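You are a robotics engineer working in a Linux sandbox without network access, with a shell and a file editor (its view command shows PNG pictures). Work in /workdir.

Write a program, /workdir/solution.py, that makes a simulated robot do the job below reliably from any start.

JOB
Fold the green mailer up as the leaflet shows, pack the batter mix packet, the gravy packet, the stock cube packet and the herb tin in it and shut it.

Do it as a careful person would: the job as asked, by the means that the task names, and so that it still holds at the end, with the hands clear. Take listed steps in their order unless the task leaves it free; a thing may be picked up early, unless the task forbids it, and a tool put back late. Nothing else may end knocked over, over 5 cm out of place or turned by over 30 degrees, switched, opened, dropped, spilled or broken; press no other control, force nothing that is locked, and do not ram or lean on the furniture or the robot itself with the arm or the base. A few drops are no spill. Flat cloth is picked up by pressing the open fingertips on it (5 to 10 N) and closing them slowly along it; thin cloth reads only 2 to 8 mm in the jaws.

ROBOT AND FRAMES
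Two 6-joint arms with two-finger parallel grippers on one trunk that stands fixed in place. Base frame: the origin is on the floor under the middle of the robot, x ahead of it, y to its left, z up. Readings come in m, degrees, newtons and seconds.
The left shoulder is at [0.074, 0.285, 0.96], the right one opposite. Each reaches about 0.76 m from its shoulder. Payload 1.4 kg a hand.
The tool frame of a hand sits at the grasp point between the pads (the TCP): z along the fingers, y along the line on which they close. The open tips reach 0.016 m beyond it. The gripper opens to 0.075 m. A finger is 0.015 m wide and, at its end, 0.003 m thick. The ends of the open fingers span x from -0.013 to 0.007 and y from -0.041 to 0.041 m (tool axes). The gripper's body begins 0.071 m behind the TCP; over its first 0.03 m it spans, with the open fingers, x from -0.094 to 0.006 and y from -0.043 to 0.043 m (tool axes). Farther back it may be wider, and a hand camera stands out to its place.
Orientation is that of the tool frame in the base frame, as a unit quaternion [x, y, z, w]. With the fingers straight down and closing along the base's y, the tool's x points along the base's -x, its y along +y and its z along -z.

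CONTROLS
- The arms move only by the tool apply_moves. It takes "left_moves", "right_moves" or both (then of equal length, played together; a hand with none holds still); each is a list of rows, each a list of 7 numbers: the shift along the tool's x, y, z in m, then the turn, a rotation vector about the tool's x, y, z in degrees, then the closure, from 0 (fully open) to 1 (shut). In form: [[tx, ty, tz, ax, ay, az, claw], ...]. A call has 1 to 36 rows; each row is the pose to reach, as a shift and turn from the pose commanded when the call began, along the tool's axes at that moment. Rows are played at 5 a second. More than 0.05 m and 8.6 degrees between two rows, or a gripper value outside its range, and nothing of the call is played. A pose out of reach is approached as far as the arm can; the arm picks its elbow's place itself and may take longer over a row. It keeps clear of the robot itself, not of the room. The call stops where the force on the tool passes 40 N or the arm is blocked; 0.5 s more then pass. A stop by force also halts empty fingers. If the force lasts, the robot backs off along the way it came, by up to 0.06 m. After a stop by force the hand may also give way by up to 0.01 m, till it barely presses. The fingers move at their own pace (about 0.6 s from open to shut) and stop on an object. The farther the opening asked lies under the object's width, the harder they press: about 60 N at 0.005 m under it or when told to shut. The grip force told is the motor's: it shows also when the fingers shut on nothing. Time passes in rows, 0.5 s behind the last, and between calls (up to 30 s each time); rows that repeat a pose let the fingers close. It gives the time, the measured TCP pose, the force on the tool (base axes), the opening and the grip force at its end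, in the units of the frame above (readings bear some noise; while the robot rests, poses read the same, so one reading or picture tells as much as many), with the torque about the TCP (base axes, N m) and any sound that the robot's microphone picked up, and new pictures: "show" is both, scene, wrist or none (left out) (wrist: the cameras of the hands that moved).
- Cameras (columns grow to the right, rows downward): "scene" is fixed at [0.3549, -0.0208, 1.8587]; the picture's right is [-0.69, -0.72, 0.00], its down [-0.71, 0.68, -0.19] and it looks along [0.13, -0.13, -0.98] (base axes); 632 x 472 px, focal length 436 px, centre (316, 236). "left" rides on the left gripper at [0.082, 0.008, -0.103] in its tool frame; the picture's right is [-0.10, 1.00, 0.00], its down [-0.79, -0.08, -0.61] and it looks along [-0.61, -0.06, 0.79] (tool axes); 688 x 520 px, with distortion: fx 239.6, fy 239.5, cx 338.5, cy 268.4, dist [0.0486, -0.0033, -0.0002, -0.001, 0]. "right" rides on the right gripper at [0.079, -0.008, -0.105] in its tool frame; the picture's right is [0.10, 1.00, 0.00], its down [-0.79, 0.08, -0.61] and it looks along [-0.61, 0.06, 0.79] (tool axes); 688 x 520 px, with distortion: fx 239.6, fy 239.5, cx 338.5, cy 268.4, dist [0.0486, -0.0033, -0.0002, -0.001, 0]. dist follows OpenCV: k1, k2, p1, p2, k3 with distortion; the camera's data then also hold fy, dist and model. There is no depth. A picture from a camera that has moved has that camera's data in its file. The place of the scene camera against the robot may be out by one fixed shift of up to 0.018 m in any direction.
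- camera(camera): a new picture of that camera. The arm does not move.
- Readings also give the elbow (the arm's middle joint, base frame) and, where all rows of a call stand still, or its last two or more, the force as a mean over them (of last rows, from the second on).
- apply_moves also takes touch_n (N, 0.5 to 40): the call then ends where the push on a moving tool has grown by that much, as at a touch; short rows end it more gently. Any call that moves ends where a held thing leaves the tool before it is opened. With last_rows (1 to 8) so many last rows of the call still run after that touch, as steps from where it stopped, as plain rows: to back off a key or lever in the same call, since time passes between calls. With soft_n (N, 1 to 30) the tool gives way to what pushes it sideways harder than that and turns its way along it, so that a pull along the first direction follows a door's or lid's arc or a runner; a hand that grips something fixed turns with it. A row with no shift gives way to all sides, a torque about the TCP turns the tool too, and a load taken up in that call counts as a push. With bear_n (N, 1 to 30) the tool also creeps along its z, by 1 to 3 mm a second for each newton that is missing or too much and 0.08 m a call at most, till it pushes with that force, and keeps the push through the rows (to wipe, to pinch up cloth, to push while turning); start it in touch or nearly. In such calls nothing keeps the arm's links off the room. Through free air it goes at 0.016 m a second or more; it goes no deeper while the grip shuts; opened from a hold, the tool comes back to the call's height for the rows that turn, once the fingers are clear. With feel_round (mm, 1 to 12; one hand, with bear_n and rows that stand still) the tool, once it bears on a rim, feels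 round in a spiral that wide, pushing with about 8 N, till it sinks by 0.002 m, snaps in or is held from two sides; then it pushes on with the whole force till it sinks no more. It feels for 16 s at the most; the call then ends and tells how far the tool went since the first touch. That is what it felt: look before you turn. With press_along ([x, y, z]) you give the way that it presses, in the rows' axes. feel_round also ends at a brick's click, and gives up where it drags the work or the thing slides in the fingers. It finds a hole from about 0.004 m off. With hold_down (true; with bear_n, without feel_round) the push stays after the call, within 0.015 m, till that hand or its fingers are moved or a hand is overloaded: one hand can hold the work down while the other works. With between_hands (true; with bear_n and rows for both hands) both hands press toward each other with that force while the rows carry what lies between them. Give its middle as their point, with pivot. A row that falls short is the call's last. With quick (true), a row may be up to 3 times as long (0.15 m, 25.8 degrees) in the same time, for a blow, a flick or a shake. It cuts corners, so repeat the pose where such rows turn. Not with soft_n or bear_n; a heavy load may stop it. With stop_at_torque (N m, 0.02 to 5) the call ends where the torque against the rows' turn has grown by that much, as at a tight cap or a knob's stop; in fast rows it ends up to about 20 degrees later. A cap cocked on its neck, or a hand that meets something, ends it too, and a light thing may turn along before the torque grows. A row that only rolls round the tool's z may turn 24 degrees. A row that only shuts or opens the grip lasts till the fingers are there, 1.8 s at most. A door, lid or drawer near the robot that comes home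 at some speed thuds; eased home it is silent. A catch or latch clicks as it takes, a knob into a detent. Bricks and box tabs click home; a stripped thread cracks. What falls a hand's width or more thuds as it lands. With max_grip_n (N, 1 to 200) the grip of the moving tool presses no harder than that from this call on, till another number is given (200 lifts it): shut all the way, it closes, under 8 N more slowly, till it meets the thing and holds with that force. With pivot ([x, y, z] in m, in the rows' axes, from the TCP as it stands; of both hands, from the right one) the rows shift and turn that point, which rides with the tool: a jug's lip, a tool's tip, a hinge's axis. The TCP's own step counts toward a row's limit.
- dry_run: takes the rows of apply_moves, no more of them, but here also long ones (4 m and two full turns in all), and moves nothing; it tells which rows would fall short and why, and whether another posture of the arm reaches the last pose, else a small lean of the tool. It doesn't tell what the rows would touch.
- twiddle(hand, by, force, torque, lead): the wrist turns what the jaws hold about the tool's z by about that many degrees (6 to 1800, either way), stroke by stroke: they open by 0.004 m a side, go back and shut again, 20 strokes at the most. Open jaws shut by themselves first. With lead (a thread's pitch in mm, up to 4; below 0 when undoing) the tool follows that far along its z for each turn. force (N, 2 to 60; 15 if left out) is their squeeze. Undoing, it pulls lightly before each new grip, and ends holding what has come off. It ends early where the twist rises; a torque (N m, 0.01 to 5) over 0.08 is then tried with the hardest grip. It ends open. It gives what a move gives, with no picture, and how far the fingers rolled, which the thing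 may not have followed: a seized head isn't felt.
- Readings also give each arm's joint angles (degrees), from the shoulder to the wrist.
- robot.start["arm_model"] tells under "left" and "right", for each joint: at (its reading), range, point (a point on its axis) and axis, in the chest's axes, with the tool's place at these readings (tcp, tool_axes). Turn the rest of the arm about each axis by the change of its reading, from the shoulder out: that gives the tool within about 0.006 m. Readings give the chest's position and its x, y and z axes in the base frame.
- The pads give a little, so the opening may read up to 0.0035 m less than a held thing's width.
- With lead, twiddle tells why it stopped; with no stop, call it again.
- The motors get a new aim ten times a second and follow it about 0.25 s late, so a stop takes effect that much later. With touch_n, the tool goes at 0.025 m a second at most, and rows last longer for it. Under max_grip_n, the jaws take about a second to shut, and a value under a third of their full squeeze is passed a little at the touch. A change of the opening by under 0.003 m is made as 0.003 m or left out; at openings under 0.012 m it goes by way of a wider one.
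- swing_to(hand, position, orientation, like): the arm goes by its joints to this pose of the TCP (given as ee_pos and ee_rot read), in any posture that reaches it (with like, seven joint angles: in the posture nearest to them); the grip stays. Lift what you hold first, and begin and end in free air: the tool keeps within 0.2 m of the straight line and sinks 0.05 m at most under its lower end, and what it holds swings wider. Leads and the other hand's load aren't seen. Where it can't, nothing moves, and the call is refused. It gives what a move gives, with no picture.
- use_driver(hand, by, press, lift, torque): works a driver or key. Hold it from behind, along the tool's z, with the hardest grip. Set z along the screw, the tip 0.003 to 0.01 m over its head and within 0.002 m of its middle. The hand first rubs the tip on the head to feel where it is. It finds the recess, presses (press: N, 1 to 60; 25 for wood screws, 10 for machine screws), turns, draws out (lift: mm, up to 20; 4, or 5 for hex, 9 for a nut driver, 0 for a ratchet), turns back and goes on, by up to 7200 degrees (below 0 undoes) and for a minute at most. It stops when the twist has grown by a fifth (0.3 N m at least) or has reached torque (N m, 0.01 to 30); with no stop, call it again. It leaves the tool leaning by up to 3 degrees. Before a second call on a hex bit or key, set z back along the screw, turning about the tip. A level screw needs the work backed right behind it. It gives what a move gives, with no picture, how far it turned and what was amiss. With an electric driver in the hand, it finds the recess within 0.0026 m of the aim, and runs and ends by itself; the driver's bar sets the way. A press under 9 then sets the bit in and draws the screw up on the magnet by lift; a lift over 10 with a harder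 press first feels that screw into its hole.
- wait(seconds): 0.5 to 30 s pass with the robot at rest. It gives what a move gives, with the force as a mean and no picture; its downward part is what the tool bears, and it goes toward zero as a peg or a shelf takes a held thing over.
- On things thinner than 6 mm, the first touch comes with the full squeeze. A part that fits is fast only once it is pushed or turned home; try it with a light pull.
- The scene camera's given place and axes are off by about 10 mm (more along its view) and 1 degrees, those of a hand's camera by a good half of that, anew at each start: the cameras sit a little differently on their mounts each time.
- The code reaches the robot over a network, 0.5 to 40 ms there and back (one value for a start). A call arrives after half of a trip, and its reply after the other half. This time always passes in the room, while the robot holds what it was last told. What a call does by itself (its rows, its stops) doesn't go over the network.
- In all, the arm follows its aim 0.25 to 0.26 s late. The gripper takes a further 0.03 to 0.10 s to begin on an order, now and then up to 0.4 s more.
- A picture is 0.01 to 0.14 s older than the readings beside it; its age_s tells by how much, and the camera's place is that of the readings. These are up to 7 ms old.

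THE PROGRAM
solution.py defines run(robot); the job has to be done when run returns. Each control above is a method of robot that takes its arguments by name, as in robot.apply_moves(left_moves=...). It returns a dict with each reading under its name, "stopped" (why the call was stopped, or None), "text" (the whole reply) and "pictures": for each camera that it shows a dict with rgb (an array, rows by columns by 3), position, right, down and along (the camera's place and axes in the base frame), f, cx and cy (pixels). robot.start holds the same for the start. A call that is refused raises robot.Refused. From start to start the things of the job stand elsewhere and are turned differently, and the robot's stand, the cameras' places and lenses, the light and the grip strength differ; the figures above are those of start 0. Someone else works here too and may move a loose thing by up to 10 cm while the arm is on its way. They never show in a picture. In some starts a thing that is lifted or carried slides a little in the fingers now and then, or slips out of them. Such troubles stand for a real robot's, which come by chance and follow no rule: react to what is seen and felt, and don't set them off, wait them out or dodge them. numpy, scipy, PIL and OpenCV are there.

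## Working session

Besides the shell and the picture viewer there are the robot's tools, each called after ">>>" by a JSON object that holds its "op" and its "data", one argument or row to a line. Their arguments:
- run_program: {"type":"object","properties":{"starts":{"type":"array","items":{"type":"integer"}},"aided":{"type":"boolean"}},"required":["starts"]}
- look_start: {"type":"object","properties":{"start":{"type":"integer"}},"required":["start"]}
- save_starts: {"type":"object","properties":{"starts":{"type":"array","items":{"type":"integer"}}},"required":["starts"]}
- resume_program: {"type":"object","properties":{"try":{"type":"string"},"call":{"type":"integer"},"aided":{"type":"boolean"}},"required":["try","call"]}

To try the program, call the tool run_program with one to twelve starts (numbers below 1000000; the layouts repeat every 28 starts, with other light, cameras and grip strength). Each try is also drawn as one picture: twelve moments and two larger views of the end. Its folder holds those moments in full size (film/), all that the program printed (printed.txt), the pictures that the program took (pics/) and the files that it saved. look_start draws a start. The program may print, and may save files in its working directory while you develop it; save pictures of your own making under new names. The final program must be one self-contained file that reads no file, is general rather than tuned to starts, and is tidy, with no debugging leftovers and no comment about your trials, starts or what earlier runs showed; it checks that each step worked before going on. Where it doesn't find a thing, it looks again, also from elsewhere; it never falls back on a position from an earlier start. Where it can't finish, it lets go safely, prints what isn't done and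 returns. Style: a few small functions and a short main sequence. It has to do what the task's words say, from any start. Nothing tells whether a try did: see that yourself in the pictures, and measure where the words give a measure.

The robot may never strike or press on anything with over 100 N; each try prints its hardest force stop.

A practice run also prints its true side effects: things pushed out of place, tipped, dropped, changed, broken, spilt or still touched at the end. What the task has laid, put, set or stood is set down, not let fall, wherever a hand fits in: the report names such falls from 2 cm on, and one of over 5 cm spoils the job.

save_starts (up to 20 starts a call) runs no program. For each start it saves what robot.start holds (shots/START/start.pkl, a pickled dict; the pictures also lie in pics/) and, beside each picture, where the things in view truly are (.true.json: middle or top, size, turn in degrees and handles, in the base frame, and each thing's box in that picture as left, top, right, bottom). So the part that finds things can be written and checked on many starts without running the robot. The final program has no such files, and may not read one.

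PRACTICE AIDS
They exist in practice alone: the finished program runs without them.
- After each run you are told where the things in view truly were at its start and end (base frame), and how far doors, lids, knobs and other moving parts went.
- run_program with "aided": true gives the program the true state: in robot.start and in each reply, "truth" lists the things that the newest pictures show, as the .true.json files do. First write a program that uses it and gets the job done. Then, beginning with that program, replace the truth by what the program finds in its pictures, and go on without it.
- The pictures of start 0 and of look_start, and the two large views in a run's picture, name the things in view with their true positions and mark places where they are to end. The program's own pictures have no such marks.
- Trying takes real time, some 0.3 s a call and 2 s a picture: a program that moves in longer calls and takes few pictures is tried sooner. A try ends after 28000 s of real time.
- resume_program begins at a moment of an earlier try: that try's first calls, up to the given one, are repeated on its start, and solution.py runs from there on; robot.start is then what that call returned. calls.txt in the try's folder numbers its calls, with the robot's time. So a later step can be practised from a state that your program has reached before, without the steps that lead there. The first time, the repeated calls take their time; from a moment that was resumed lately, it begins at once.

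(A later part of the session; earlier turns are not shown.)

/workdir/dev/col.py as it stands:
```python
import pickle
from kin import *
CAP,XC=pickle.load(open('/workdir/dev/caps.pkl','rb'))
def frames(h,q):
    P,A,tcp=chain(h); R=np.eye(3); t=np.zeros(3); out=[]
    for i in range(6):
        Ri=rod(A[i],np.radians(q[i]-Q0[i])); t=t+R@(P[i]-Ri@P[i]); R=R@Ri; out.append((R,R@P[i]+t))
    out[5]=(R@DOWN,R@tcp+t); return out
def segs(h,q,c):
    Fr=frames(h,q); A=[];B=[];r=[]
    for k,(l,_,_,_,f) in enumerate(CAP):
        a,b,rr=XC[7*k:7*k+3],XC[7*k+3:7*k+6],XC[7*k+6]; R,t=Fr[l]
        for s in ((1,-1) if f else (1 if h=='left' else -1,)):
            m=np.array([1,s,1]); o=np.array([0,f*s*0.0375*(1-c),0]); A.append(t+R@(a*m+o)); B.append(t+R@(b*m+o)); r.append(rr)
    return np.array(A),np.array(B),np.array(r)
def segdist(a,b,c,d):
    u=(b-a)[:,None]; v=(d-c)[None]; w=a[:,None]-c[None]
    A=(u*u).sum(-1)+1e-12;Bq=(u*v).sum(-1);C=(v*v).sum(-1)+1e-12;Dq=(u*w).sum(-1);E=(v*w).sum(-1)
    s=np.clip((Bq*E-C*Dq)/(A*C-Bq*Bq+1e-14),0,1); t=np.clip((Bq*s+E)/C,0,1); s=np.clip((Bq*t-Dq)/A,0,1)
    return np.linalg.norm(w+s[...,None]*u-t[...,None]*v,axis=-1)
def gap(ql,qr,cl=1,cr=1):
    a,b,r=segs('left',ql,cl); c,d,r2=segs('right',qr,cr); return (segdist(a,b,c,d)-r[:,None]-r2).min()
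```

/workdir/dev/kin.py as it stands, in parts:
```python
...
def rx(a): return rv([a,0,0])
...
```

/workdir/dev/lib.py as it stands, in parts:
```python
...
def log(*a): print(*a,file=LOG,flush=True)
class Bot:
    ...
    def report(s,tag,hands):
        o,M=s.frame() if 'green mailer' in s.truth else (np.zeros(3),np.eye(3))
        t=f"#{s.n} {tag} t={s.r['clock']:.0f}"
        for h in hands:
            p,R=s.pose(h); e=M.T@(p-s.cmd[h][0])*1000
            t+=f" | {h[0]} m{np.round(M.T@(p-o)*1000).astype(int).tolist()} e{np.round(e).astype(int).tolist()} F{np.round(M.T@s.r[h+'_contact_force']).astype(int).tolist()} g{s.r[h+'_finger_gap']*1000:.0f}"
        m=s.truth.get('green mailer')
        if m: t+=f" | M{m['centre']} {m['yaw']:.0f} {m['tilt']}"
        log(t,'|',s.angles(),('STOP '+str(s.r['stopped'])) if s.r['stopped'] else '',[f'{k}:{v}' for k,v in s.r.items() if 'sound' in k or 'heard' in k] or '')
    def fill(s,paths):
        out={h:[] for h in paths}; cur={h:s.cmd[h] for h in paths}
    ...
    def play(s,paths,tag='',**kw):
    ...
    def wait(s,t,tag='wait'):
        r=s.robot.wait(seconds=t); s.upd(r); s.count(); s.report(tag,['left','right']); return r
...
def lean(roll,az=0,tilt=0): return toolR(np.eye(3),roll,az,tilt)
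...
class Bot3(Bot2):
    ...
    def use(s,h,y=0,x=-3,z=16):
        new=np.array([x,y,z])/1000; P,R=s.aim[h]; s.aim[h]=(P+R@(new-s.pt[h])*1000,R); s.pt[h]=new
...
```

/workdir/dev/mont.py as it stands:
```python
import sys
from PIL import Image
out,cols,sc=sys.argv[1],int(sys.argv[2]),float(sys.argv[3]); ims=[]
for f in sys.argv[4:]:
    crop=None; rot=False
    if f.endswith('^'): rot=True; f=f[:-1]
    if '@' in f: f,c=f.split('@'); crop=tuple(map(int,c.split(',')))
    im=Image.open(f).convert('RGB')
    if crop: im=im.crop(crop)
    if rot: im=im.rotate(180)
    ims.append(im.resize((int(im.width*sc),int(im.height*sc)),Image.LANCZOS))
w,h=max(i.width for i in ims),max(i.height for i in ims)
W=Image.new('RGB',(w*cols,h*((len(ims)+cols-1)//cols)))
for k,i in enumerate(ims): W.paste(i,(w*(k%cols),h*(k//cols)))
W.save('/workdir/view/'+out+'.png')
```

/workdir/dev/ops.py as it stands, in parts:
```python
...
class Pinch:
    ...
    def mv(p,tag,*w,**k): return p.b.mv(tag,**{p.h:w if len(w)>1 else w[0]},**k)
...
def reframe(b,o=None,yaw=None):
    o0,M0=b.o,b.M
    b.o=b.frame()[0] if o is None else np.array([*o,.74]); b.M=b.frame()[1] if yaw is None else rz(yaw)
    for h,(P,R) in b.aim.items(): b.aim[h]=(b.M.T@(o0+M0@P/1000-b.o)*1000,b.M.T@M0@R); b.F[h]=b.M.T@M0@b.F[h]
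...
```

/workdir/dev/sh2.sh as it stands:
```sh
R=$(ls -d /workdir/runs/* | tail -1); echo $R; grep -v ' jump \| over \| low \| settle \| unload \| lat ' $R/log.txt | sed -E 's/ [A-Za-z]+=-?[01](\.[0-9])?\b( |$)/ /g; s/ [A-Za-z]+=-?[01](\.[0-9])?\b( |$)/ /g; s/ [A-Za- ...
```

>>> {"op": "resume_program", "data": {
  "try": "051_start21",
  "call": 299,
  "aided": true
}}

```text
start 21: the program ran to its end; ended at 512 s after 25 calls; force stops 0; side effects: kit box left back ear is still touched; kit box right side is still touched; kit box right inner is still touched; kit box left dust is still touched; picture: runs/052_start21/film.png
truly, at the start (base frame, m): green mailer middle [0.414, 0.092, 0.741], turned -101.0 degrees; batter mix packet middle [0.533, -0.244, 0.755], turned -33.0 degrees; green mailer inside top [0.418, 0.091, 0.743], turned -101.0 degrees; gravy packet middle [0.489, -0.304, 0.754], turned -38.0 degrees; stock cube packet middle [0.445, -0.363, 0.753], turned -34.0 degrees; herb tin middle [0.401, -0.423, 0.754], turned -39.0 degrees; green mailer right front ear middle [0.291, -0.021, 0.741], turned to -0.0 degrees (shut 90.0, open 0.0); green mailer front wall middle [0.317, 0.112, 0.741], turned to 0.0 degrees (shut 90.0, open 0.0); green mailer right outer wall middle [0.386, -0.046, 0.741], turned to 0.0 degrees (shut 90.0, open 0.0); green mailer right wall top middle [0.378, -0.081, 0.741], turned to 0.0 degrees (shut 90.0, open 0.0); green mailer right inner wall middle [0.371, -0.116, 0.741], turned to 0.0 degrees (shut 90.0, open 0.0); green mailer right back ear middle [0.483, -0.06, 0.741], turned to 0.0 degrees (shut 90.0, open 0.0); small steel tray middle [0.469, -0.331, 0.746], turned -36.0 degrees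; green mailer left front ear middle [0.345, 0.243, 0.741], turned to -0.0 degrees (shut 90.0, open 0.0); green mailer back wall middle [0.511, 0.072, 0.741], turned to -0.0 degrees (shut 90.0, open 0.0); green mailer left outer wall middle [0.442, 0.23, 0.741], turned to 0.0 degrees (shut 90.0, open 0.0)
truly, at the end (base frame, m): green mailer middle [0.392, 0.162, 0.741], turned -87.0 degrees; batter mix packet middle [0.533, -0.244, 0.755], turned -33.0 degrees; green mailer inside top [0.396, 0.162, 0.743], turned -87.0 degrees; gravy packet middle [0.489, -0.304, 0.754], turned -38.0 degrees; stock cube packet middle [0.445, -0.363, 0.753], turned -34.0 degrees; herb tin middle [0.401, -0.423, 0.754], turned -39.0 degrees; green mailer right front ear middle [0.357, 0.055, 0.777], turned to 90.0 degrees (shut 90.0, open 0.0); green mailer left back ear middle [0.423, 0.27, 0.773], turned to 87.1 degrees (shut 90.0, open 0.0); green mailer right inner wall middle [0.398, 0.06, 0.778], turned to 123.4 degrees (shut 90.0, open 0.0); green mailer right outer wall middle [0.398, 0.054, 0.774], turned to 90.5 degrees (shut 90.0, open 0.0); green mailer left outer wall middle [0.385, 0.303, 0.742], turned to 0.1 degrees (shut 90.0, open 0.0); green mailer right wall top middle [0.398, 0.057, 0.809], turned to 54.9 degrees (shut 90.0, open 0.0); green mailer left front ear middle [0.346, 0.263, 0.777], turned to 91.9 degrees (shut 90.0, open 0.0); green mailer left wall top middle [0.383, 0.338, 0.742], turned to -0.7 degrees (shut 90.0, open 0.0); green mailer left inner wall middle [0.381, 0.362, 0.766], turned to 50.9 degrees (shut 90.0, open 0.0); green mailer left lid wing middle [0.446, 0.284, 0.873], turned to 22.9 degrees (shut 90.0, open 0.0)
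truly, parts that move: green mailer right front ear turns from 90 (shut) to 0 (open) degrees: -0 at the start, -0 to 90.5 on the way, 90 at the end; green mailer front wall turns from 90 (shut) to 0 (open) degrees: 0 at the start, 0 to 84.3 on the way, 81.9 at the end; green mailer right outer wall turns from 90 (shut) to 0 (open) degrees: 0 at the start, 0 to 90.5 on the way, 90.5 at the end; green mailer right wall top turns from 90 (shut) to 0 (open) degrees: 0 at the start, 0 to 54.9 on the way, 54.9 at the end; green mailer right inner wall turns from 90 (shut) to 0 (open) degrees: 0 at the start, 0 to 123.4 on the way, 123.4 at the end; green mailer right back ear turns from 90 (shut) to 0 (open) degrees: 0 at the start, 0 to 90 on the way, 89.6 at the end; green mailer left front ear turns from 90 (shut) to 0 (open) degrees: -0 at the start, -0 to 92.2 on the way, 91.9 at the end; green mailer back wall turns from 90 (shut) to 0 (open) degrees: -0 at the start, -0 to 87.7 on the way, 87.7 at the end
```

```bash
cd /workdir; bash dev/sh2.sh | cut -c1-230; R=$(ls -d runs/* | tail -1); python3 dev/mont.py a 2 1 $R/s1_left.png $R/s1_right.png $R/s1_scene.png $R/s2_right.png
```

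```text
/workdir/runs/052_start21
#300 goto | r(255 -14.3 108.6) e(1 0 1) F(-1 0 1) g0 | M(0 0 2 y0 t0) F=80.3 B=87.5 LW=24.8 LFe=92.2 LBe=89.7 LI=50.9 RI=21.8  
#301 pre | r(254 -17.3 19.9) e(1 -3 0) F(-1 -1 1) g0 | M(0 0 2 y0 t0) B=87.5 LW=24.8 LFe=92.2 LBe=89.8 LI=50.9 RI=21.8  
#309 roll4 | r(194 -14.7 75.8) e(3 -1 -3) F(1 0 -2) g0 | M(-1 -2 2 y-1 t0) LW=24.8 LFe=92.2 RFe=74 LBe=91.1 RO=20.8 RT=7.5 LI=50.9 RI=38.6  
#312 roll7 | r(141 -12.3 106.5) e(-1 1 4) F(3 -2 0) g27 | M(-3 -3 2 y-2 t0) LFe=92.2 RFe=78.3 LBe=92.4 RO=52.9 RT=10.4 LI=50.9 RI=46.7  
#315 roll10 | r(101 6.9 99.8) e(9 20 12) F(9 -2 7) g54 | M(-10 2 2 y0 t0) LFe=92.1 RFe=87.6 LBe=92.7 RBe=89 RO=82.7 RT=8.2 RI=41.4  
#317 roll13 | r(83 29.9 86.4) e(-4 42 33) F(16 1 18) g65 | M(-20 6 2 y2 t0) RW=-3.9 LFe=92 RFe=90.5 LBe=94.1 RBe=90 RO=90.4 RT=8.8 RI=41.2  
#318 roll15 | r(69 -42.8 23.1) e(-20 -30 -15) F(1 0 2) g53 | M(-13 1 1 y-1 t0) F=77.7 LFe=91.9 RFe=89.4 LBe=94.2 RBe=89.6 RO=89.4 RT=25 RI=110.3  
#319 roll17 | r(86 -32.5 27.8) e(-11 -19 1) F(-1 -2 2) g44 | M(-4 6 1 y2 t0) F=78.2 LFe=91.9 RFe=89.5 LBe=89.7 RBe=89.6 RO=89.5 RT=26.4 RI=112.9  
#320 roll19 | r(93 -26.0 27.9) e(-14 -12 7) F(-1 -2 4) g41 | M(-0 10 1 y4 t0) LFe=91.9 RFe=89.5 LBe=87.2 RBe=89.6 RO=89.5 RT=28.8 LI=50.9 RI=113.4  
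#321 squeeze | r(98 -25.1 27.7) e(-10 -11 7) F(-1 -1 4) g32 | M(-0 10 1 y4 t0) LFe=91.9 RFe=89.5 LBe=87.1 RBe=89.6 RO=89.6 RT=35.2 LI=50.9 RI=115.4  
#322 both | l(-107 26.1 28.6) e(-4 0 -2) F(-1 -2 8) g2 | r(100 -24.9 27.3) e(-8 -11 7) F(-1 0 3) g28 | M(-0 10 1 y4 t0) F=80.1 LFe=91.9 RFe=89.5 LBe=87.1 RO=89.6 RT=38.4 LI=50.9 RI=115.9  
#323 press | r(105 -23.8 23.3) e(-2 -10 3) F(2 -1 9) g13 | M(-0 10 1 y4 t0) F=81.9 LFe=91.9 RFe=90 LBe=87.1 RO=90.4 RT=50.9 LI=50.9 RI=123.2  
#324 both | l(-107 26.1 28.6) e(-4 0 -2) F(0 -1 6) g2 | r(107 -23.8 22.9) e(-1 -10 2) F(2 0 11) g10 | M(-0 10 1 y4 t0) LW=22.9 LFe=91.9 RFe=90 LBe=87.1 RO=90.5 RT=54.9 LI=50.9 RI=123.4  
```

View /workdir/view/a.png

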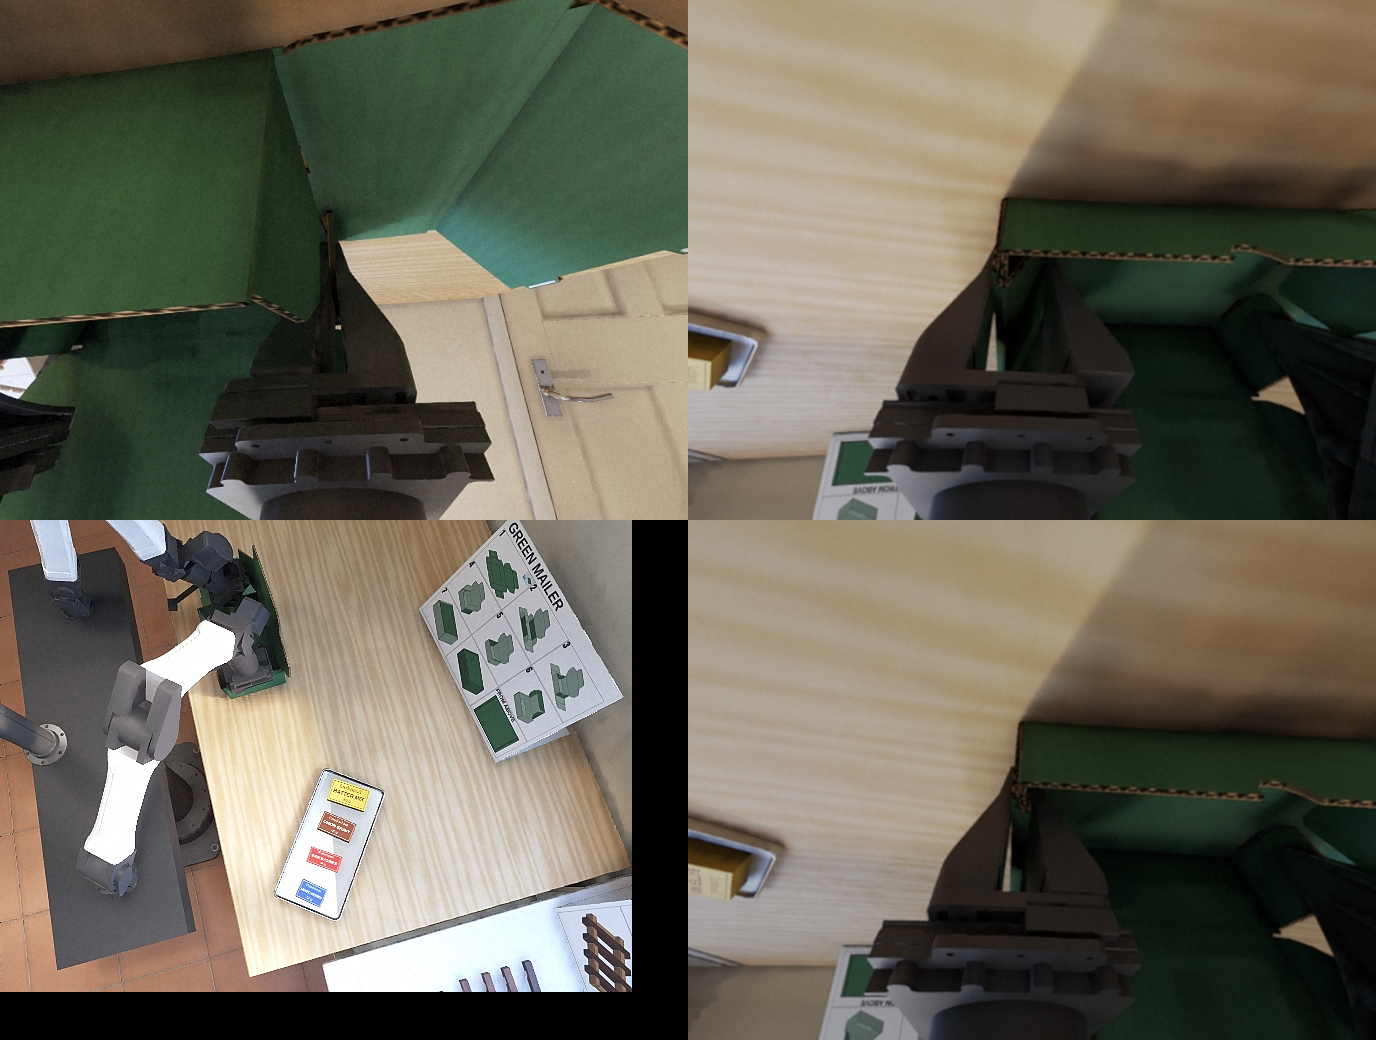

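```bash
cd /workdir; python3 - <<'E'
import pickle
for n in(321,322,323,324):
    r=pickle.load(open(f'runs/052_start21/st/r{n}.pkl','rb'))
    print(n,[l for l in r['text'].split('\n') if not any(k in l for k in('joint','elbow','chest','_ee_','truth'))][:14])
print([k for k in r])
print([t for t in r['truth'] if 'inner' in t['name'] or 'top' in t['name']][:2])
E
```

```text
321 ['clock: 507.6', 'left_contact_force: [-1.1, 0.4, 8.1]', 'left_mean force: [-1.54, 0.78, 8.2]', 'left_ft_torque: [-0.07, -0.41, 0.03]', 'left_finger_gap: 0.0022', 'left_gripper_force: 51.0', 'right_contact_force: [-0.5, 0.9, 4.1]', 'right_mean force: [-1.61, 1.7, 3.95]', 'right_ft_torque: [0.15, 0.1, 0.06]', 'right_finger_gap: 0.0318', 'right_gripper_force: 18.2']
322 ['clock: 508.5', 'left_contact_force: [-1.8, 0.9, 7.8]', 'left_mean force: [-1.42, 0.86, 7.64]', 'left_ft_torque: [-0.1, -0.29, 0.01]', 'left_finger_gap: 0.0022', 'left_gripper_force: 51.0', 'right_contact_force: [-0.2, 1.1, 3.3]', 'right_mean force: [-1.91, 1.52, 3.7]', 'right_ft_torque: [0.1, 0.08, 0.06]', 'right_finger_gap: 0.0285', 'right_gripper_force: 18.0']
323 ['clock: 511.2', 'left_contact_force: [0.8, 1.1, 5.2]', 'left_mean force: [0.44, 1.14, 5.8]', 'left_ft_torque: [-0.08, -0.25, 0.02]', 'left_finger_gap: 0.0022', 'left_gripper_force: 51.0', 'right_contact_force: [-1.2, -1.8, 8.8]', 'right_mean force: [-1.01, -1.34, 9.88]', 'right_ft_torque: [0.08, 0.06, 0.14]', 'right_finger_gap: 0.0129', 'right_gripper_force: 12.4']
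324 ['clock: 511.9', 'left_contact_force: [-0.8, 0.3, 5.8]', 'left_mean force: [0.19, 0.97, 5.9]', 'left_ft_torque: [-0.08, -0.48, 0.04]', 'left_finger_gap: 0.0022', 'left_gripper_force: 50.9', 'right_contact_force: [-0.4, -2.0, 11.1]', 'right_mean force: [-0.93, -2.16, 9.87]', 'right_ft_torque: [0.09, 0.15, 0.32]', 'right_finger_gap: 0.0096', 'right_gripper_force: 20.0']
['stopped', 'text', 'clock', 'left_ee_pos', 'left_ee_rot', 'left_contact_force', 'left_mean force', 'left_ft_torque', 'left_finger_gap', 'left_gripper_force', 'left_joint angles', 'left_elbow', 'right_ee_pos', 'right_ee_rot', 'right_contact_force', 'right_mean force', 'right_ft_torque', 'right_finger_gap', 'right_gripper_force', 'right_joint angles', 'right_elbow', "left joints allow a turn about the tool's z of", "right joints allow a turn about the tool's z of", 'chest position', 'chest axes', 'truth']
[{'name': 'green mailer right inner wall', 'centre': [0.398, 0.06, 0.778], 'handles': [[0.398, 0.061, 0.754]], 'moves': 'turns', 'axis': [-1.0, -0.05, 0.0], 'pivot': [0.398, 0.06, 0.81], 'now': 123.4, 'shut_open': [90.0, 0.0]}, {'name': 'green mailer right wall top', 'centre': [0.398, 0.057, 0.809], 'moves': 'turns', 'axis': [-1.0, -0.05, 0.0], 'pivot': [0.398, 0.054, 0.806], 'now': 54.9, 'shut_open': [90.0, 0.0]}]
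```

```bash
cd /workdir; python3 - <<'E'
s=open('dev/lib.py').read()
s=s.replace("""[f'{k}:{v}' for k,v in s.r.items() if 'sound' in k or 'heard' in k] or '')
    def both""","""[l for l in s.r.get('text','').split('\\n') if 'click' in l or 'thud' in l or 'sound' in l or 'heard' in l] or '')
    def both""")
open('dev/lib.py','w').write(s)
E
cat > solution.py <<'E'
import sys,time; sys.path.insert(0,'/workdir/dev')
from ops import *
@guard
def run(robot):
    b=Bot3(robot,'/workdir/runs/052_start21/st/324.pkl'); h='right'
    def grip(n,rows=8): b.play({h:[(*b.cmd[h],1)]*rows},f'grip{n}',max_grip_n=n)
    grip(25); b.wait(3); grip(45); b.wait(3); grip(200); b.wait(3)
    grip(10)
    for N in(14,20,26): b.mv(f'slide{N}',fstep=2,hold=3,right=(None,None,None,(0,0,-N)))
    b.mv('unload',fstep=4,right=(None,None,None,(0,0,-3)))
    for c in(.8,.7,.5): b.play({h:[(*b.cmd[h],c)]*4},f'open{c}')
    b.both('s1')
E
```

```text
(no output)
```

>>> {"op": "resume_program", "data": {
  "try": "052_start21",
  "call": 324,
  "aided": true
}}

```text
start 21: the program ran to its end; ended at 543 s after 15 calls; force stops 0; side effects: kit box left back ear is still touched; kit box right inner is still touched; kit box left front ear is still touched; kit box left dust is still touched; picture: runs/053_start21/film.png
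truly, at the start (base frame, m): green mailer middle [0.414, 0.092, 0.741], turned -101.0 degrees; batter mix packet middle [0.533, -0.244, 0.755], turned -33.0 degrees; green mailer inside top [0.418, 0.091, 0.743], turned -101.0 degrees; gravy packet middle [0.489, -0.304, 0.754], turned -38.0 degrees; stock cube packet middle [0.445, -0.363, 0.753], turned -34.0 degrees; herb tin middle [0.401, -0.423, 0.754], turned -39.0 degrees; green mailer right front ear middle [0.291, -0.021, 0.741], turned to -0.0 degrees (shut 90.0, open 0.0); green mailer front wall middle [0.317, 0.112, 0.741], turned to 0.0 degrees (shut 90.0, open 0.0); green mailer right outer wall middle [0.386, -0.046, 0.741], turned to 0.0 degrees (shut 90.0, open 0.0); green mailer right wall top middle [0.378, -0.081, 0.741], turned to 0.0 degrees (shut 90.0, open 0.0); green mailer right inner wall middle [0.371, -0.116, 0.741], turned to 0.0 degrees (shut 90.0, open 0.0); green mailer right back ear middle [0.483, -0.06, 0.741], turned to 0.0 degrees (shut 90.0, open 0.0); small steel tray middle [0.469, -0.331, 0.746], turned -36.0 degrees; green mailer left front ear middle [0.345, 0.243, 0.741], turned to -0.0 degrees (shut 90.0, open 0.0); green mailer back wall middle [0.511, 0.072, 0.741], turned to -0.0 degrees (shut 90.0, open 0.0); green mailer left outer wall middle [0.442, 0.23, 0.741], turned to 0.0 degrees (shut 90.0, open 0.0)
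truly, at the end (base frame, m): green mailer middle [0.392, 0.162, 0.741], turned -87.0 degrees; batter mix packet middle [0.533, -0.244, 0.755], turned -33.0 degrees; green mailer inside top [0.396, 0.162, 0.743], turned -87.0 degrees; gravy packet middle [0.489, -0.304, 0.754], turned -38.0 degrees; stock cube packet middle [0.445, -0.363, 0.753], turned -34.0 degrees; herb tin middle [0.401, -0.423, 0.754], turned -39.0 degrees; green mailer right front ear middle [0.357, 0.055, 0.776], turned to 89.5 degrees (shut 90.0, open 0.0); green mailer left back ear middle [0.424, 0.27, 0.773], turned to 87.2 degrees (shut 90.0, open 0.0); green mailer right outer wall middle [0.398, 0.053, 0.774], turned to 89.4 degrees (shut 90.0, open 0.0); green mailer right inner wall middle [0.397, 0.068, 0.78], turned to 112.1 degrees (shut 90.0, open 0.0); green mailer left outer wall middle [0.385, 0.303, 0.742], turned to 0.1 degrees (shut 90.0, open 0.0); green mailer left front ear middle [0.346, 0.263, 0.776], turned to 91.9 degrees (shut 90.0, open 0.0); green mailer right wall top middle [0.398, 0.056, 0.809], turned to 51.3 degrees (shut 90.0, open 0.0); green mailer left wall top middle [0.383, 0.338, 0.742], turned to -0.7 degrees (shut 90.0, open 0.0); green mailer left inner wall middle [0.382, 0.362, 0.766], turned to 50.9 degrees (shut 90.0, open 0.0); green mailer front wall middle [0.322, 0.158, 0.774], turned to 83.1 degrees (shut 90.0, open 0.0)
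truly, parts that move: green mailer right front ear turns from 90 (shut) to 0 (open) degrees: -0 at the start, -0 to 90.5 on the way, 89.5 at the end; green mailer front wall turns from 90 (shut) to 0 (open) degrees: 0 at the start, 0 to 83.1 on the way, 83.1 at the end; green mailer right outer wall turns from 90 (shut) to 0 (open) degrees: 0 at the start, 0 to 90.5 on the way, 89.4 at the end; green mailer right wall top turns from 90 (shut) to 0 (open) degrees: 0 at the start, 0 to 60.1 on the way, 51.3 at the end; green mailer right inner wall turns from 90 (shut) to 0 (open) degrees: 0 at the start, 0 to 123.4 on the way, 112.1 at the end; green mailer right back ear turns from 90 (shut) to 0 (open) degrees: 0 at the start, 0 to 90 on the way, 90 at the end; green mailer left front ear turns from 90 (shut) to 0 (open) degrees: -0 at the start, -0 to 92.2 on the way, 91.9 at the end; green mailer back wall turns from 90 (shut) to 0 (open) degrees: -0 at the start, -0 to 87.7 on the way, 87.7 at the end
```

```bash
cd /workdir; bash dev/sh2.sh | sed 's/ L[A-Za-z]*=[-0-9.]*//g' | cut -c1-260
```

```text
/workdir/runs/053_start21
#325 grip25 | r(107 -23.5 22.5) e(0 -9 2) F(-1 -1 10) g9 | M(-0 10 1 y4 t0) RFe=90 RO=90.4 RT=58.2 RI=121.3  
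#326 wait | l(-107 26.2 28.7) e(-4 0 -2) F(-1 0 6) g2 | r(107 -23.6 22.4) e(0 -10 2) F(0 -2 9) g9 | M(-0 10 1 y4 t0) RFe=90 RO=90.4 RT=58.6 RI=120.9  
#327 grip45 | r(107 -23.6 22.4) e(0 -10 2) F(0 -1 8) g9 | M(-0 10 1 y4 t0) RFe=90 RO=90.4 RT=58.8 RI=120.8  
#328 wait | l(-107 26.2 28.7) e(-4 0 -2) F(0 0 5) g2 | r(107 -23.6 22.4) e(0 -10 2) F(0 -1 9) g8 | M(-0 10 1 y4 t0) RFe=90 RO=90.4 RT=58.9 RI=120.6  
#329 grip200 | r(107 -23.6 22.4) e(0 -10 2) F(0 -1 8) g8 | M(-0 10 1 y4 t0) RFe=90 RO=90.4 RT=59 RI=120.5  
#330 wait | l(-107 26.2 28.7) e(-4 0 -2) F(-1 1 5) g2 | r(107 -23.6 22.4) e(0 -10 2) F(-1 -1 9) g8 | M(-0 10 1 y4 t0) RFe=90 RO=90.4 RT=59.1 RI=120.4  
#331 grip10 | r(107 -23.6 22.4) e(0 -10 2) F(0 -2 8) g8 | M(-0 10 1 y4 t0) RFe=90 RO=90.4 RT=59.2 RI=120.4  
#332 slide14 | r(107 -24.2 21.3) e(0 -10 0) F(0 -1 16) g8 | M(-0 10 1 y4 t0) RFe=90 RO=90.4 RT=59.2 RI=120.3  
#333 slide20 | r(108 -24.9 20.0) e(0 -11 -1) F(-2 0 21) g8 | M(-0 10 1 y4 t0) RFe=90 RO=90.4 RT=59.3 RI=120.2  
#334 slide26 | r(109 -26.9 17.2) e(2 -13 -4) F(-2 -1 27) g8 | M(-0 10 1 y4 t0) RFe=90 RO=90.4 RT=59.9 RI=119.7  
#336 open0.8 | r(105 -22.3 15.1) e(-2 -8 -6) F(0 -2 1) g15 | M(-0 10 1 y4 t0) F=83.1 RFe=89.8 RO=90.2 RT=56.5 RI=118.5  
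#337 open0.7 | r(105 -22.3 15.1) e(-2 -8 -6) F(0 -1 1) g23 | M(-0 10 1 y4 t0) F=83.1 RFe=89.6 RO=89.9 RT=54.3 RI=116.4  
#338 open0.5 | r(105 -22.0 15.1) e(-2 -8 -6) F(0 0 2) g38 | M(-0 10 1 y4 t0) F=83.1 RFe=89.5 RO=89.4 RT=51.3 RI=112.1  
#339 both | l(-106 26.3 28.6) e(-4 0 -2) F(-2 -1 13) g2 | r(105 -22.0 15.1) e(-2 -8 -6) F(-2 0 1) g38 | M(-0 10 1 y4 t0) F=83.1 RFe=89.5 RO=89.4 RT=51.3 RI=112.1  
```

```bash
cd /workdir; cat > solution.py <<'E'
import sys,time; sys.path.insert(0,'/workdir/dev')
from ops import *
@guard
def run(robot):
    b=Bot3(robot,'/workdir/runs/053_start21/st/339.pkl'); h='right'; reframe(b)
    def grip(n,rows=8): b.play({h:[(*b.cmd[h],1)]*rows},f'grip{n}',max_grip_n=n)
    b.mv('loose',track=2,right=((103,-14,28),rx(8)@lean(90),1-16/75,(0,0,0)),max_grip_n=15)
    b.mv('lean',step=10,turn=6,track=2,right=((103,32,26),lean(90,90,45),None)); b.both('s1')
    b.use(h,0,6,-71); P=b.aim[h][0]; log(P)
    for z in(76,72,68): b.mv(f'z{z}',step=3,track=2,right=((P[0],P[1],z),None,None))
    for N in(6,12,18,24,30): b.mv(f'N{N}',fstep=2,hold=3,right=(None,None,None,(0,0,-N)))
    b.both('s2'); grip(15); b.wait(2)
    b.mv('unload',fstep=4,right=(None,None,None,(0,0,0))); b.mv('up',right=(b.aim[h][0]+[0,0,8],None,None))
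    for c in(.8,.5): b.play({h:[(*b.cmd[h],c)]*4},f'open{c}')
    b.both('s3')
E
ANG=F=81,B=87,RI=22,LBe=88 python3 dev/mock.py 21 /workdir/runs/053_start21/st/r339.pkl; grep -A1 '!\|EXC' /tmp/mock/log.txt | cut -c1-100 | head -20
```

```text
mock done 26 calls 28 s
```

>>> {"op": "resume_program", "data": {
  "try": "053_start21",
  "call": 339,
  "aided": true
}}

```text
start 21: the program ran to its end; ended at 578 s after 26 calls; force stops 0; side effects: kit box left back ear is still touched; kit box right inner is still touched; kit box left front ear is still touched; kit box right roll is still touched; picture: runs/054_start21/film.png
truly, at the start (base frame, m): green mailer middle [0.414, 0.092, 0.741], turned -101.0 degrees; batter mix packet middle [0.533, -0.244, 0.755], turned -33.0 degrees; green mailer inside top [0.418, 0.091, 0.743], turned -101.0 degrees; gravy packet middle [0.489, -0.304, 0.754], turned -38.0 degrees; stock cube packet middle [0.445, -0.363, 0.753], turned -34.0 degrees; herb tin middle [0.401, -0.423, 0.754], turned -39.0 degrees; green mailer right front ear middle [0.291, -0.021, 0.741], turned to -0.0 degrees (shut 90.0, open 0.0); green mailer front wall middle [0.317, 0.112, 0.741], turned to 0.0 degrees (shut 90.0, open 0.0); green mailer right outer wall middle [0.386, -0.046, 0.741], turned to 0.0 degrees (shut 90.0, open 0.0); green mailer right wall top middle [0.378, -0.081, 0.741], turned to 0.0 degrees (shut 90.0, open 0.0); green mailer right inner wall middle [0.371, -0.116, 0.741], turned to 0.0 degrees (shut 90.0, open 0.0); green mailer right back ear middle [0.483, -0.06, 0.741], turned to 0.0 degrees (shut 90.0, open 0.0); small steel tray middle [0.469, -0.331, 0.746], turned -36.0 degrees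; green mailer left front ear middle [0.345, 0.243, 0.741], turned to -0.0 degrees (shut 90.0, open 0.0); green mailer back wall middle [0.511, 0.072, 0.741], turned to -0.0 degrees (shut 90.0, open 0.0); green mailer left outer wall middle [0.442, 0.23, 0.741], turned to 0.0 degrees (shut 90.0, open 0.0)
truly, at the end (base frame, m): green mailer middle [0.394, 0.162, 0.741], turned -86.0 degrees; batter mix packet middle [0.533, -0.244, 0.755], turned -33.0 degrees; gravy packet middle [0.489, -0.304, 0.754], turned -38.0 degrees; stock cube packet middle [0.445, -0.363, 0.753], turned -34.0 degrees; herb tin middle [0.401, -0.423, 0.754], turned -39.0 degrees; green mailer left back ear middle [0.424, 0.271, 0.773], turned to 86.7 degrees (shut 90.0, open 0.0); green mailer right outer wall middle [0.402, 0.053, 0.774], turned to 88.7 degrees (shut 90.0, open 0.0); green mailer right inner wall middle [0.401, 0.071, 0.78], turned to 97.1 degrees (shut 90.0, open 0.0); green mailer right wall top middle [0.402, 0.056, 0.808], turned to 61.2 degrees (shut 90.0, open 0.0); green mailer left outer wall middle [0.384, 0.303, 0.742], turned to 0.1 degrees (shut 90.0, open 0.0); green mailer left front ear middle [0.347, 0.263, 0.776], turned to 91.3 degrees (shut 90.0, open 0.0); green mailer right front ear middle [0.361, 0.054, 0.776], turned to 89.4 degrees (shut 90.0, open 0.0); green mailer left wall top middle [0.382, 0.338, 0.742], turned to -0.7 degrees (shut 90.0, open 0.0); green mailer left inner wall middle [0.38, 0.362, 0.766], turned to 51.0 degrees (shut 90.0, open 0.0); green mailer left lid wing middle [0.446, 0.286, 0.873], turned to 22.6 degrees (shut 90.0, open 0.0); green mailer back wall middle [0.461, 0.167, 0.774], turned to 89.1 degrees (shut 90.0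, open 0.0)
truly, parts that move: green mailer right front ear turns from 90 (shut) to 0 (open) degrees: -0 at the start, -0 to 90.5 on the way, 89.4 at the end; green mailer front wall turns from 90 (shut) to 0 (open) degrees: 0 at the start, 0 to 83.1 on the way, 83.1 at the end; green mailer right outer wall turns from 90 (shut) to 0 (open) degrees: 0 at the start, 0 to 90.5 on the way, 88.7 at the end; green mailer right wall top turns from 90 (shut) to 0 (open) degrees: 0 at the start, 0 to 71.2 on the way, 61.2 at the end; green mailer right inner wall turns from 90 (shut) to 0 (open) degrees: 0 at the start, 0 to 123.4 on the way, 97.1 at the end; green mailer right back ear turns from 90 (shut) to 0 (open) degrees: 0 at the start, 0 to 89.8 on the way, 89.5 at the end; green mailer left front ear turns from 90 (shut) to 0 (open) degrees: -0 at the start, -0 to 91.9 on the way, 91.3 at the end; green mailer back wall turns from 90 (shut) to 0 (open) degrees: -0 at the start, -0 to 89.2 on the way, 89.1 at the end
```

```bash
cd /workdir; bash dev/sh2.sh | sed 's/ L[A-Za-z]*=[-0-9.]*//g' | cut -c1-260
```

```text
/workdir/runs/054_start21
#341 loose | r(103 -18.7 24.6) e(0 -5 -3) F(2 -3 0) g15 | M(0 0 2 y0 t0) RFe=89.9 RO=90.3 RT=51.3 RI=120.9  
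#345 lean | r(102 35.0 29.4) e(-1 3 3) F(-3 0 -1) g15 | M(0 2 1 y1 t0) RFe=89.9 RO=90.3 RT=52.4 RI=120.4  
#346 both | l(-106 23.9 28.6) e(-4 1 -2) F(-1 0 12) g2 | r(102 37.3 31.1) e(-1 5 5) F(-2 -1 -2) g15 | M(0 2 1 y1 t0) RFe=89.9 RO=90.3 RT=52.3 RI=120.3  
[103.     -35.8823  81.1543]
#348 z76 | r(102 -31.9 80.3) e(-1 4 4) F(1 0 2) g15 | M(0 2 1 y1 t0) RFe=89.9 RO=90.3 RT=52.5 RI=120.2  
#350 z72 | r(101 -31.9 77.6) e(-2 4 6) F(1 -1 6) g15 | M(0 2 1 y1 t0) B=89.2 RFe=89.8 RO=90.2 RT=53.7 RI=119.3  
#352 z68 | r(101 -32.4 76.3) e(-2 3 8) F(3 -4 11) g15 | M(0 2 1 y1 t0) B=89.2 RFe=89.6 RO=90 RT=59.6 RI=113.9  
#353 N6 | r(100 -34.0 76.2) e(-3 2 8) F(0 -2 11) g15 | M(0 2 1 y1 t0) B=89.2 RFe=89.7 RO=90 RT=59.6 RI=113.8  
#354 N12 | r(99 -34.9 74.6) e(-4 1 7) F(0 -2 17) g15 | M(0 2 1 y1 t0) B=89.2 RFe=89.6 RO=89.8 RT=62.7 RI=111.2  
#355 N18 | r(101 -36.4 71.5) e(-2 0 4) F(0 -1 23) g15 | M(0 2 1 y1 t0) B=89.2 RFe=89.6 RO=89.7 RT=64.3 RI=109.6  
#356 N24 | r(103 -39.0 64.5) e(0 -3 -3) F(-1 -2 26) g15 | M(0 2 1 y1 t0) B=89.2 RFe=89.8 RO=89.5 RT=71.1 RI=103.3  
#357 N30 | r(103 -39.3 63.3) e(0 -3 -5) F(-1 0 31) g15 | M(0 2 1 y1 t0) B=89.2 RFe=89.8 RO=89.5 RT=71.2 RI=103.2  
#358 both | l(-106 24.0 28.6) e(-4 1 -2) F(-2 2 7) g2 | r(103 -39.3 63.3) e(0 -3 -5) F(-1 0 30) g15 | M(0 2 1 y1 t0) RFe=89.8 RBe=89.6 RO=89.5 RT=71.2 RI=103.2  
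#359 grip15 | r(103 -39.3 63.2) e(0 -3 -5) F(1 -1 33) g14 | M(0 2 1 y1 t0) RFe=90.3 RBe=89.6 RO=89.9 RT=70.6 RI=103.9  
#360 wait | l(-106 23.9 28.5) e(-4 1 -2) F(-2 1 6) g2 | r(103 -39.3 63.2) e(0 -3 -5) F(3 0 34) g14 | M(0 2 1 y1 t0) RFe=90.3 RBe=89.6 RO=89.9 RT=70.5 RI=104.1  
#362 up | r(101 -32.6 77.8) e(-2 3 2) F(2 -1 6) g10 | M(0 2 1 y1 t0) RFe=90.5 RBe=89.8 RO=90.2 RT=68.8 RI=109.7  
#363 open0.8 | r(100 -32.0 78.3) e(-3 4 2) F(0 1 4) g16 | M(0 2 1 y1 t0) RFe=90 RBe=89.6 RO=89.9 RT=66.9 RI=107.5  
#364 open0.5 | r(97 -32.2 78.6) e(-6 4 3) F(0 -1 4) g38 | M(0 2 1 y1 t0) RFe=89.4 RBe=89.5 RO=88.7 RT=61.2 RI=97.1  
#365 both | l(-106 23.9 28.6) e(-4 1 -2) F(-2 -2 13) g2 | r(97 -32.2 78.6) e(-6 4 3) F(0 -2 4) g38 | M(0 2 1 y1 t0) B=89.1 RFe=89.4 RO=88.7 RT=61.2 RI=97.1  
```

```bash
cd /workdir; R=$(ls -d runs/* | tail -1); grep '#35[0-8]' $R/log.txt | cut -c1-90; ls $R/film; python3 dev/mont.py a 2 1 $R/s2_left.png $R/s2_right.png $R/film/07*.png $R/film/11*.png
```

```text
#350 z72 | r(101 -31.9 77.6) e(-2 4 6) r(2 0 0) F(1 -1 6) g15 | M(0 2 1 y1 t0) B=89.2 LW=2
#352 z68 | r(101 -32.4 76.3) e(-2 3 8) r(1 0 0) F(3 -4 11) g15 | M(0 2 1 y1 t0) B=89.2 LW=
#353 N6 | r(100 -34.0 76.2) e(-3 2 8) r(2 0 0) F(0 -2 11) g15 | M(0 2 1 y1 t0) B=89.2 LW=2
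#354 N12 | r(99 -34.9 74.6) e(-4 1 7) r(1 0 0) F(0 -2 17) g15 | M(0 2 1 y1 t0) B=89.2 LW=2
#355 N18 | r(101 -36.4 71.5) e(-2 0 4) r(1 -1 0) F(0 -1 23) g15 | M(0 2 1 y1 t0) B=89.2 LW
#356 N24 | r(103 -39.0 64.5) e(0 -3 -3) r(1 -2 0) F(-1 -2 26) g15 | M(0 2 1 y1 t0) B=89.2 
#357 N30 | r(103 -39.3 63.3) e(0 -3 -5) r(0 -2 0) F(-1 0 31) g15 | M(0 2 1 y1 t0) B=89.2 L
#358 both | l(-106 24.0 28.6) e(-4 1 -2) r(0 0 2) F(-2 2 7) g2 | r(103 -39.3 63.3) e(0 -3 
00_511s.png
01_539s.png
02_539s.png
03_543s.png
04_543s.png
05_550s.png
06_550s.png
07_565s.png
08_565s.png
09_578s.png
10_578s.png
11_578s.png
```

View /workdir/view/a.png

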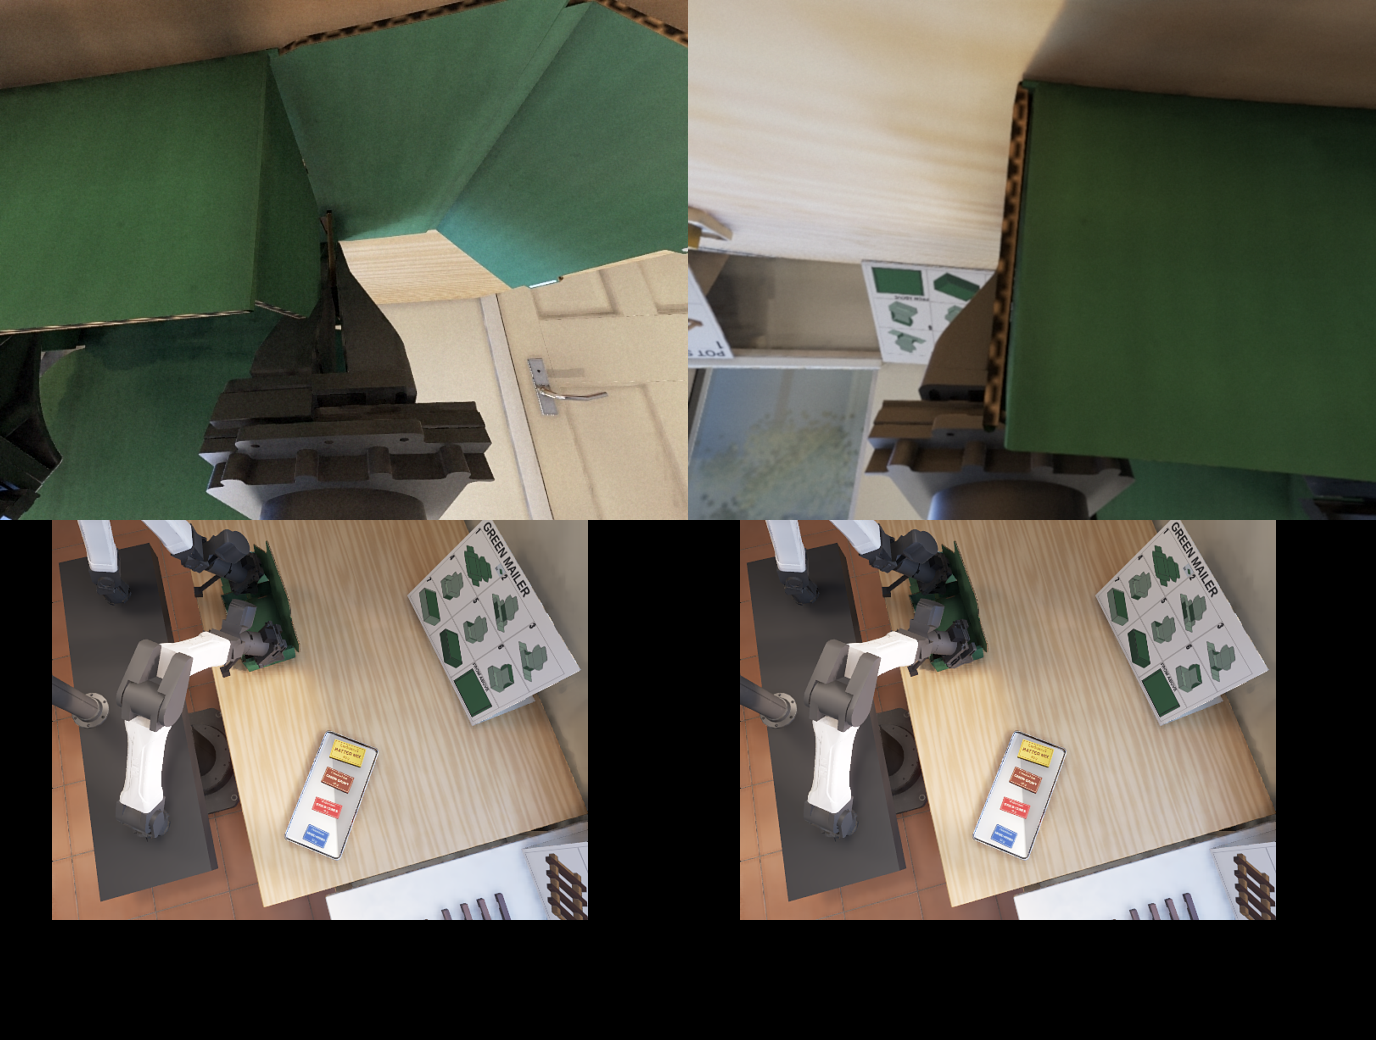

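```bash
cd /workdir; cat > solution.py <<'E'
import sys,time; sys.path.insert(0,'/workdir/dev')
from ops import *
@guard
def run(robot):
    b=Bot3(robot,'/workdir/runs/054_start21/st/346.pkl'); h='right'
    def grip(n,rows=8): b.play({h:[(*b.cmd[h],1)]*rows},f'grip{n}',max_grip_n=n)
    b.use(h,0,6,-71); P=b.aim[h][0]
    b.mv(f'z',step=3,track=2,right=((P[0],P[1],74),None,None)); grip(7)
    for N in(6,10,14,18,22,26,30): b.mv(f'N{N}',fstep=2,hold=3,right=(None,None,None,(0,0,-N)))
    grip(20); b.wait(2)
    b.mv('unload',fstep=4,right=(None,None,None,(0,0,0))); b.play({h:[(*b.cmd[h],.82)]*4},f'open'); b.mv('up',right=(b.aim[h][0]+[0,0,12],None,None))
    for c in(.5,): b.play({h:[(*b.cmd[h],c)]*4},f'open{c}')
    b.both('s3')
E
```

```text
(no output)
```

>>> {"op": "resume_program", "data": {
  "try": "054_start21",
  "call": 346,
  "aided": true
}}

```text
start 21: the program ran to its end; ended at 578 s after 17 calls; force stops 0; side effects: kit box left back ear is still touched; kit box right inner is still touched; kit box left front ear is still touched; kit box right roll is still touched; picture: runs/055_start21/film.png
truly, at the start (base frame, m): green mailer middle [0.414, 0.092, 0.741], turned -101.0 degrees; batter mix packet middle [0.533, -0.244, 0.755], turned -33.0 degrees; green mailer inside top [0.418, 0.091, 0.743], turned -101.0 degrees; gravy packet middle [0.489, -0.304, 0.754], turned -38.0 degrees; stock cube packet middle [0.445, -0.363, 0.753], turned -34.0 degrees; herb tin middle [0.401, -0.423, 0.754], turned -39.0 degrees; green mailer right front ear middle [0.291, -0.021, 0.741], turned to -0.0 degrees (shut 90.0, open 0.0); green mailer front wall middle [0.317, 0.112, 0.741], turned to 0.0 degrees (shut 90.0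, open 0.0); green mailer right outer wall middle [0.386, -0.046, 0.741], turned to 0.0 degrees (shut 90.0, open 0.0); green mailer right wall top middle [0.378, -0.081, 0.741], turned to 0.0 degrees (shut 90.0, open 0.0); green mailer right inner wall middle [0.371, -0.116, 0.741], turned to 0.0 degrees (shut 90.0, open 0.0); green mailer right back ear middle [0.483, -0.06, 0.741], turned to 0.0 degrees (shut 90.0, open 0.0); small steel tray middle [0.469, -0.331, 0.746], turned -36.0 degrees; green mailer left front ear middle [0.345, 0.243, 0.741], turned to -0.0 degrees (shut 90.0, open 0.0); green mailer back wall middle [0.511, 0.072, 0.741], turned to -0.0 degrees (shut 90.0, open 0.0); green mailer left outer wall middle [0.442, 0.23, 0.741], turned to 0.0 degrees (shut 90.0, open 0.0)
truly, at the end (base frame, m): green mailer middle [0.394, 0.162, 0.741], turned -86.0 degrees; batter mix packet middle [0.533, -0.244, 0.755], turned -33.0 degrees; gravy packet middle [0.489, -0.304, 0.754], turned -38.0 degrees; stock cube packet middle [0.445, -0.363, 0.753], turned -34.0 degrees; herb tin middle [0.401, -0.423, 0.754], turned -39.0 degrees; green mailer right outer wall middle [0.402, 0.054, 0.774], turned to 89.1 degrees (shut 90.0, open 0.0); green mailer right inner wall middle [0.401, 0.069, 0.78], turned to 107.4 degrees (shut 90.0, open 0.0); green mailer left back ear middle [0.424, 0.271, 0.773], turned to 86.7 degrees (shut 90.0, open 0.0); green mailer right wall top middle [0.402, 0.056, 0.809], turned to 54.4 degrees (shut 90.0, open 0.0); green mailer left outer wall middle [0.384, 0.303, 0.742], turned to 0.1 degrees (shut 90.0, open 0.0); green mailer left front ear middle [0.347, 0.263, 0.776], turned to 91.3 degrees (shut 90.0, open 0.0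); green mailer right front ear middle [0.361, 0.054, 0.776], turned to 89.4 degrees (shut 90.0, open 0.0); green mailer left wall top middle [0.382, 0.338, 0.742], turned to -0.7 degrees (shut 90.0, open 0.0); green mailer left inner wall middle [0.38, 0.362, 0.766], turned to 51.0 degrees (shut 90.0, open 0.0); green mailer left lid wing middle [0.446, 0.285, 0.873], turned to 22.6 degrees (shut 90.0, open 0.0); green mailer back wall middle [0.461, 0.167, 0.774], turned to 89.2 degrees (shut 90.0, open 0.0)
truly, parts that move: green mailer right front ear turns from 90 (shut) to 0 (open) degrees: -0 at the start, -0 to 90 on the way, 89.4 at the end; green mailer front wall turns from 90 (shut) to 0 (open) degrees: 0 at the start, 0 to 83.1 on the way, 83.1 at the end; green mailer right outer wall turns from 90 (shut) to 0 (open) degrees: 0 at the start, 0 to 90.4 on the way, 89.1 at the end; green mailer right wall top turns from 90 (shut) to 0 (open) degrees: 0 at the start, 0 to 64 on the way, 54.4 at the end; green mailer right inner wall turns from 90 (shut) to 0 (open) degrees: 0 at the start, 0 to 121.1 on the way, 107.4 at the end; green mailer right back ear turns from 90 (shut) to 0 (open) degrees: 0 at the start, 0 to 0 on the way, 0 at the end; green mailer left front ear turns from 90 (shut) to 0 (open) degrees: -0 at the start, -0 to 91.9 on the way, 91.3 at the end; green mailer back wall turns from 90 (shut) to 0 (open) degrees: -0 at the start, -0 to 89.2 on the way, 89.2 at the end
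```

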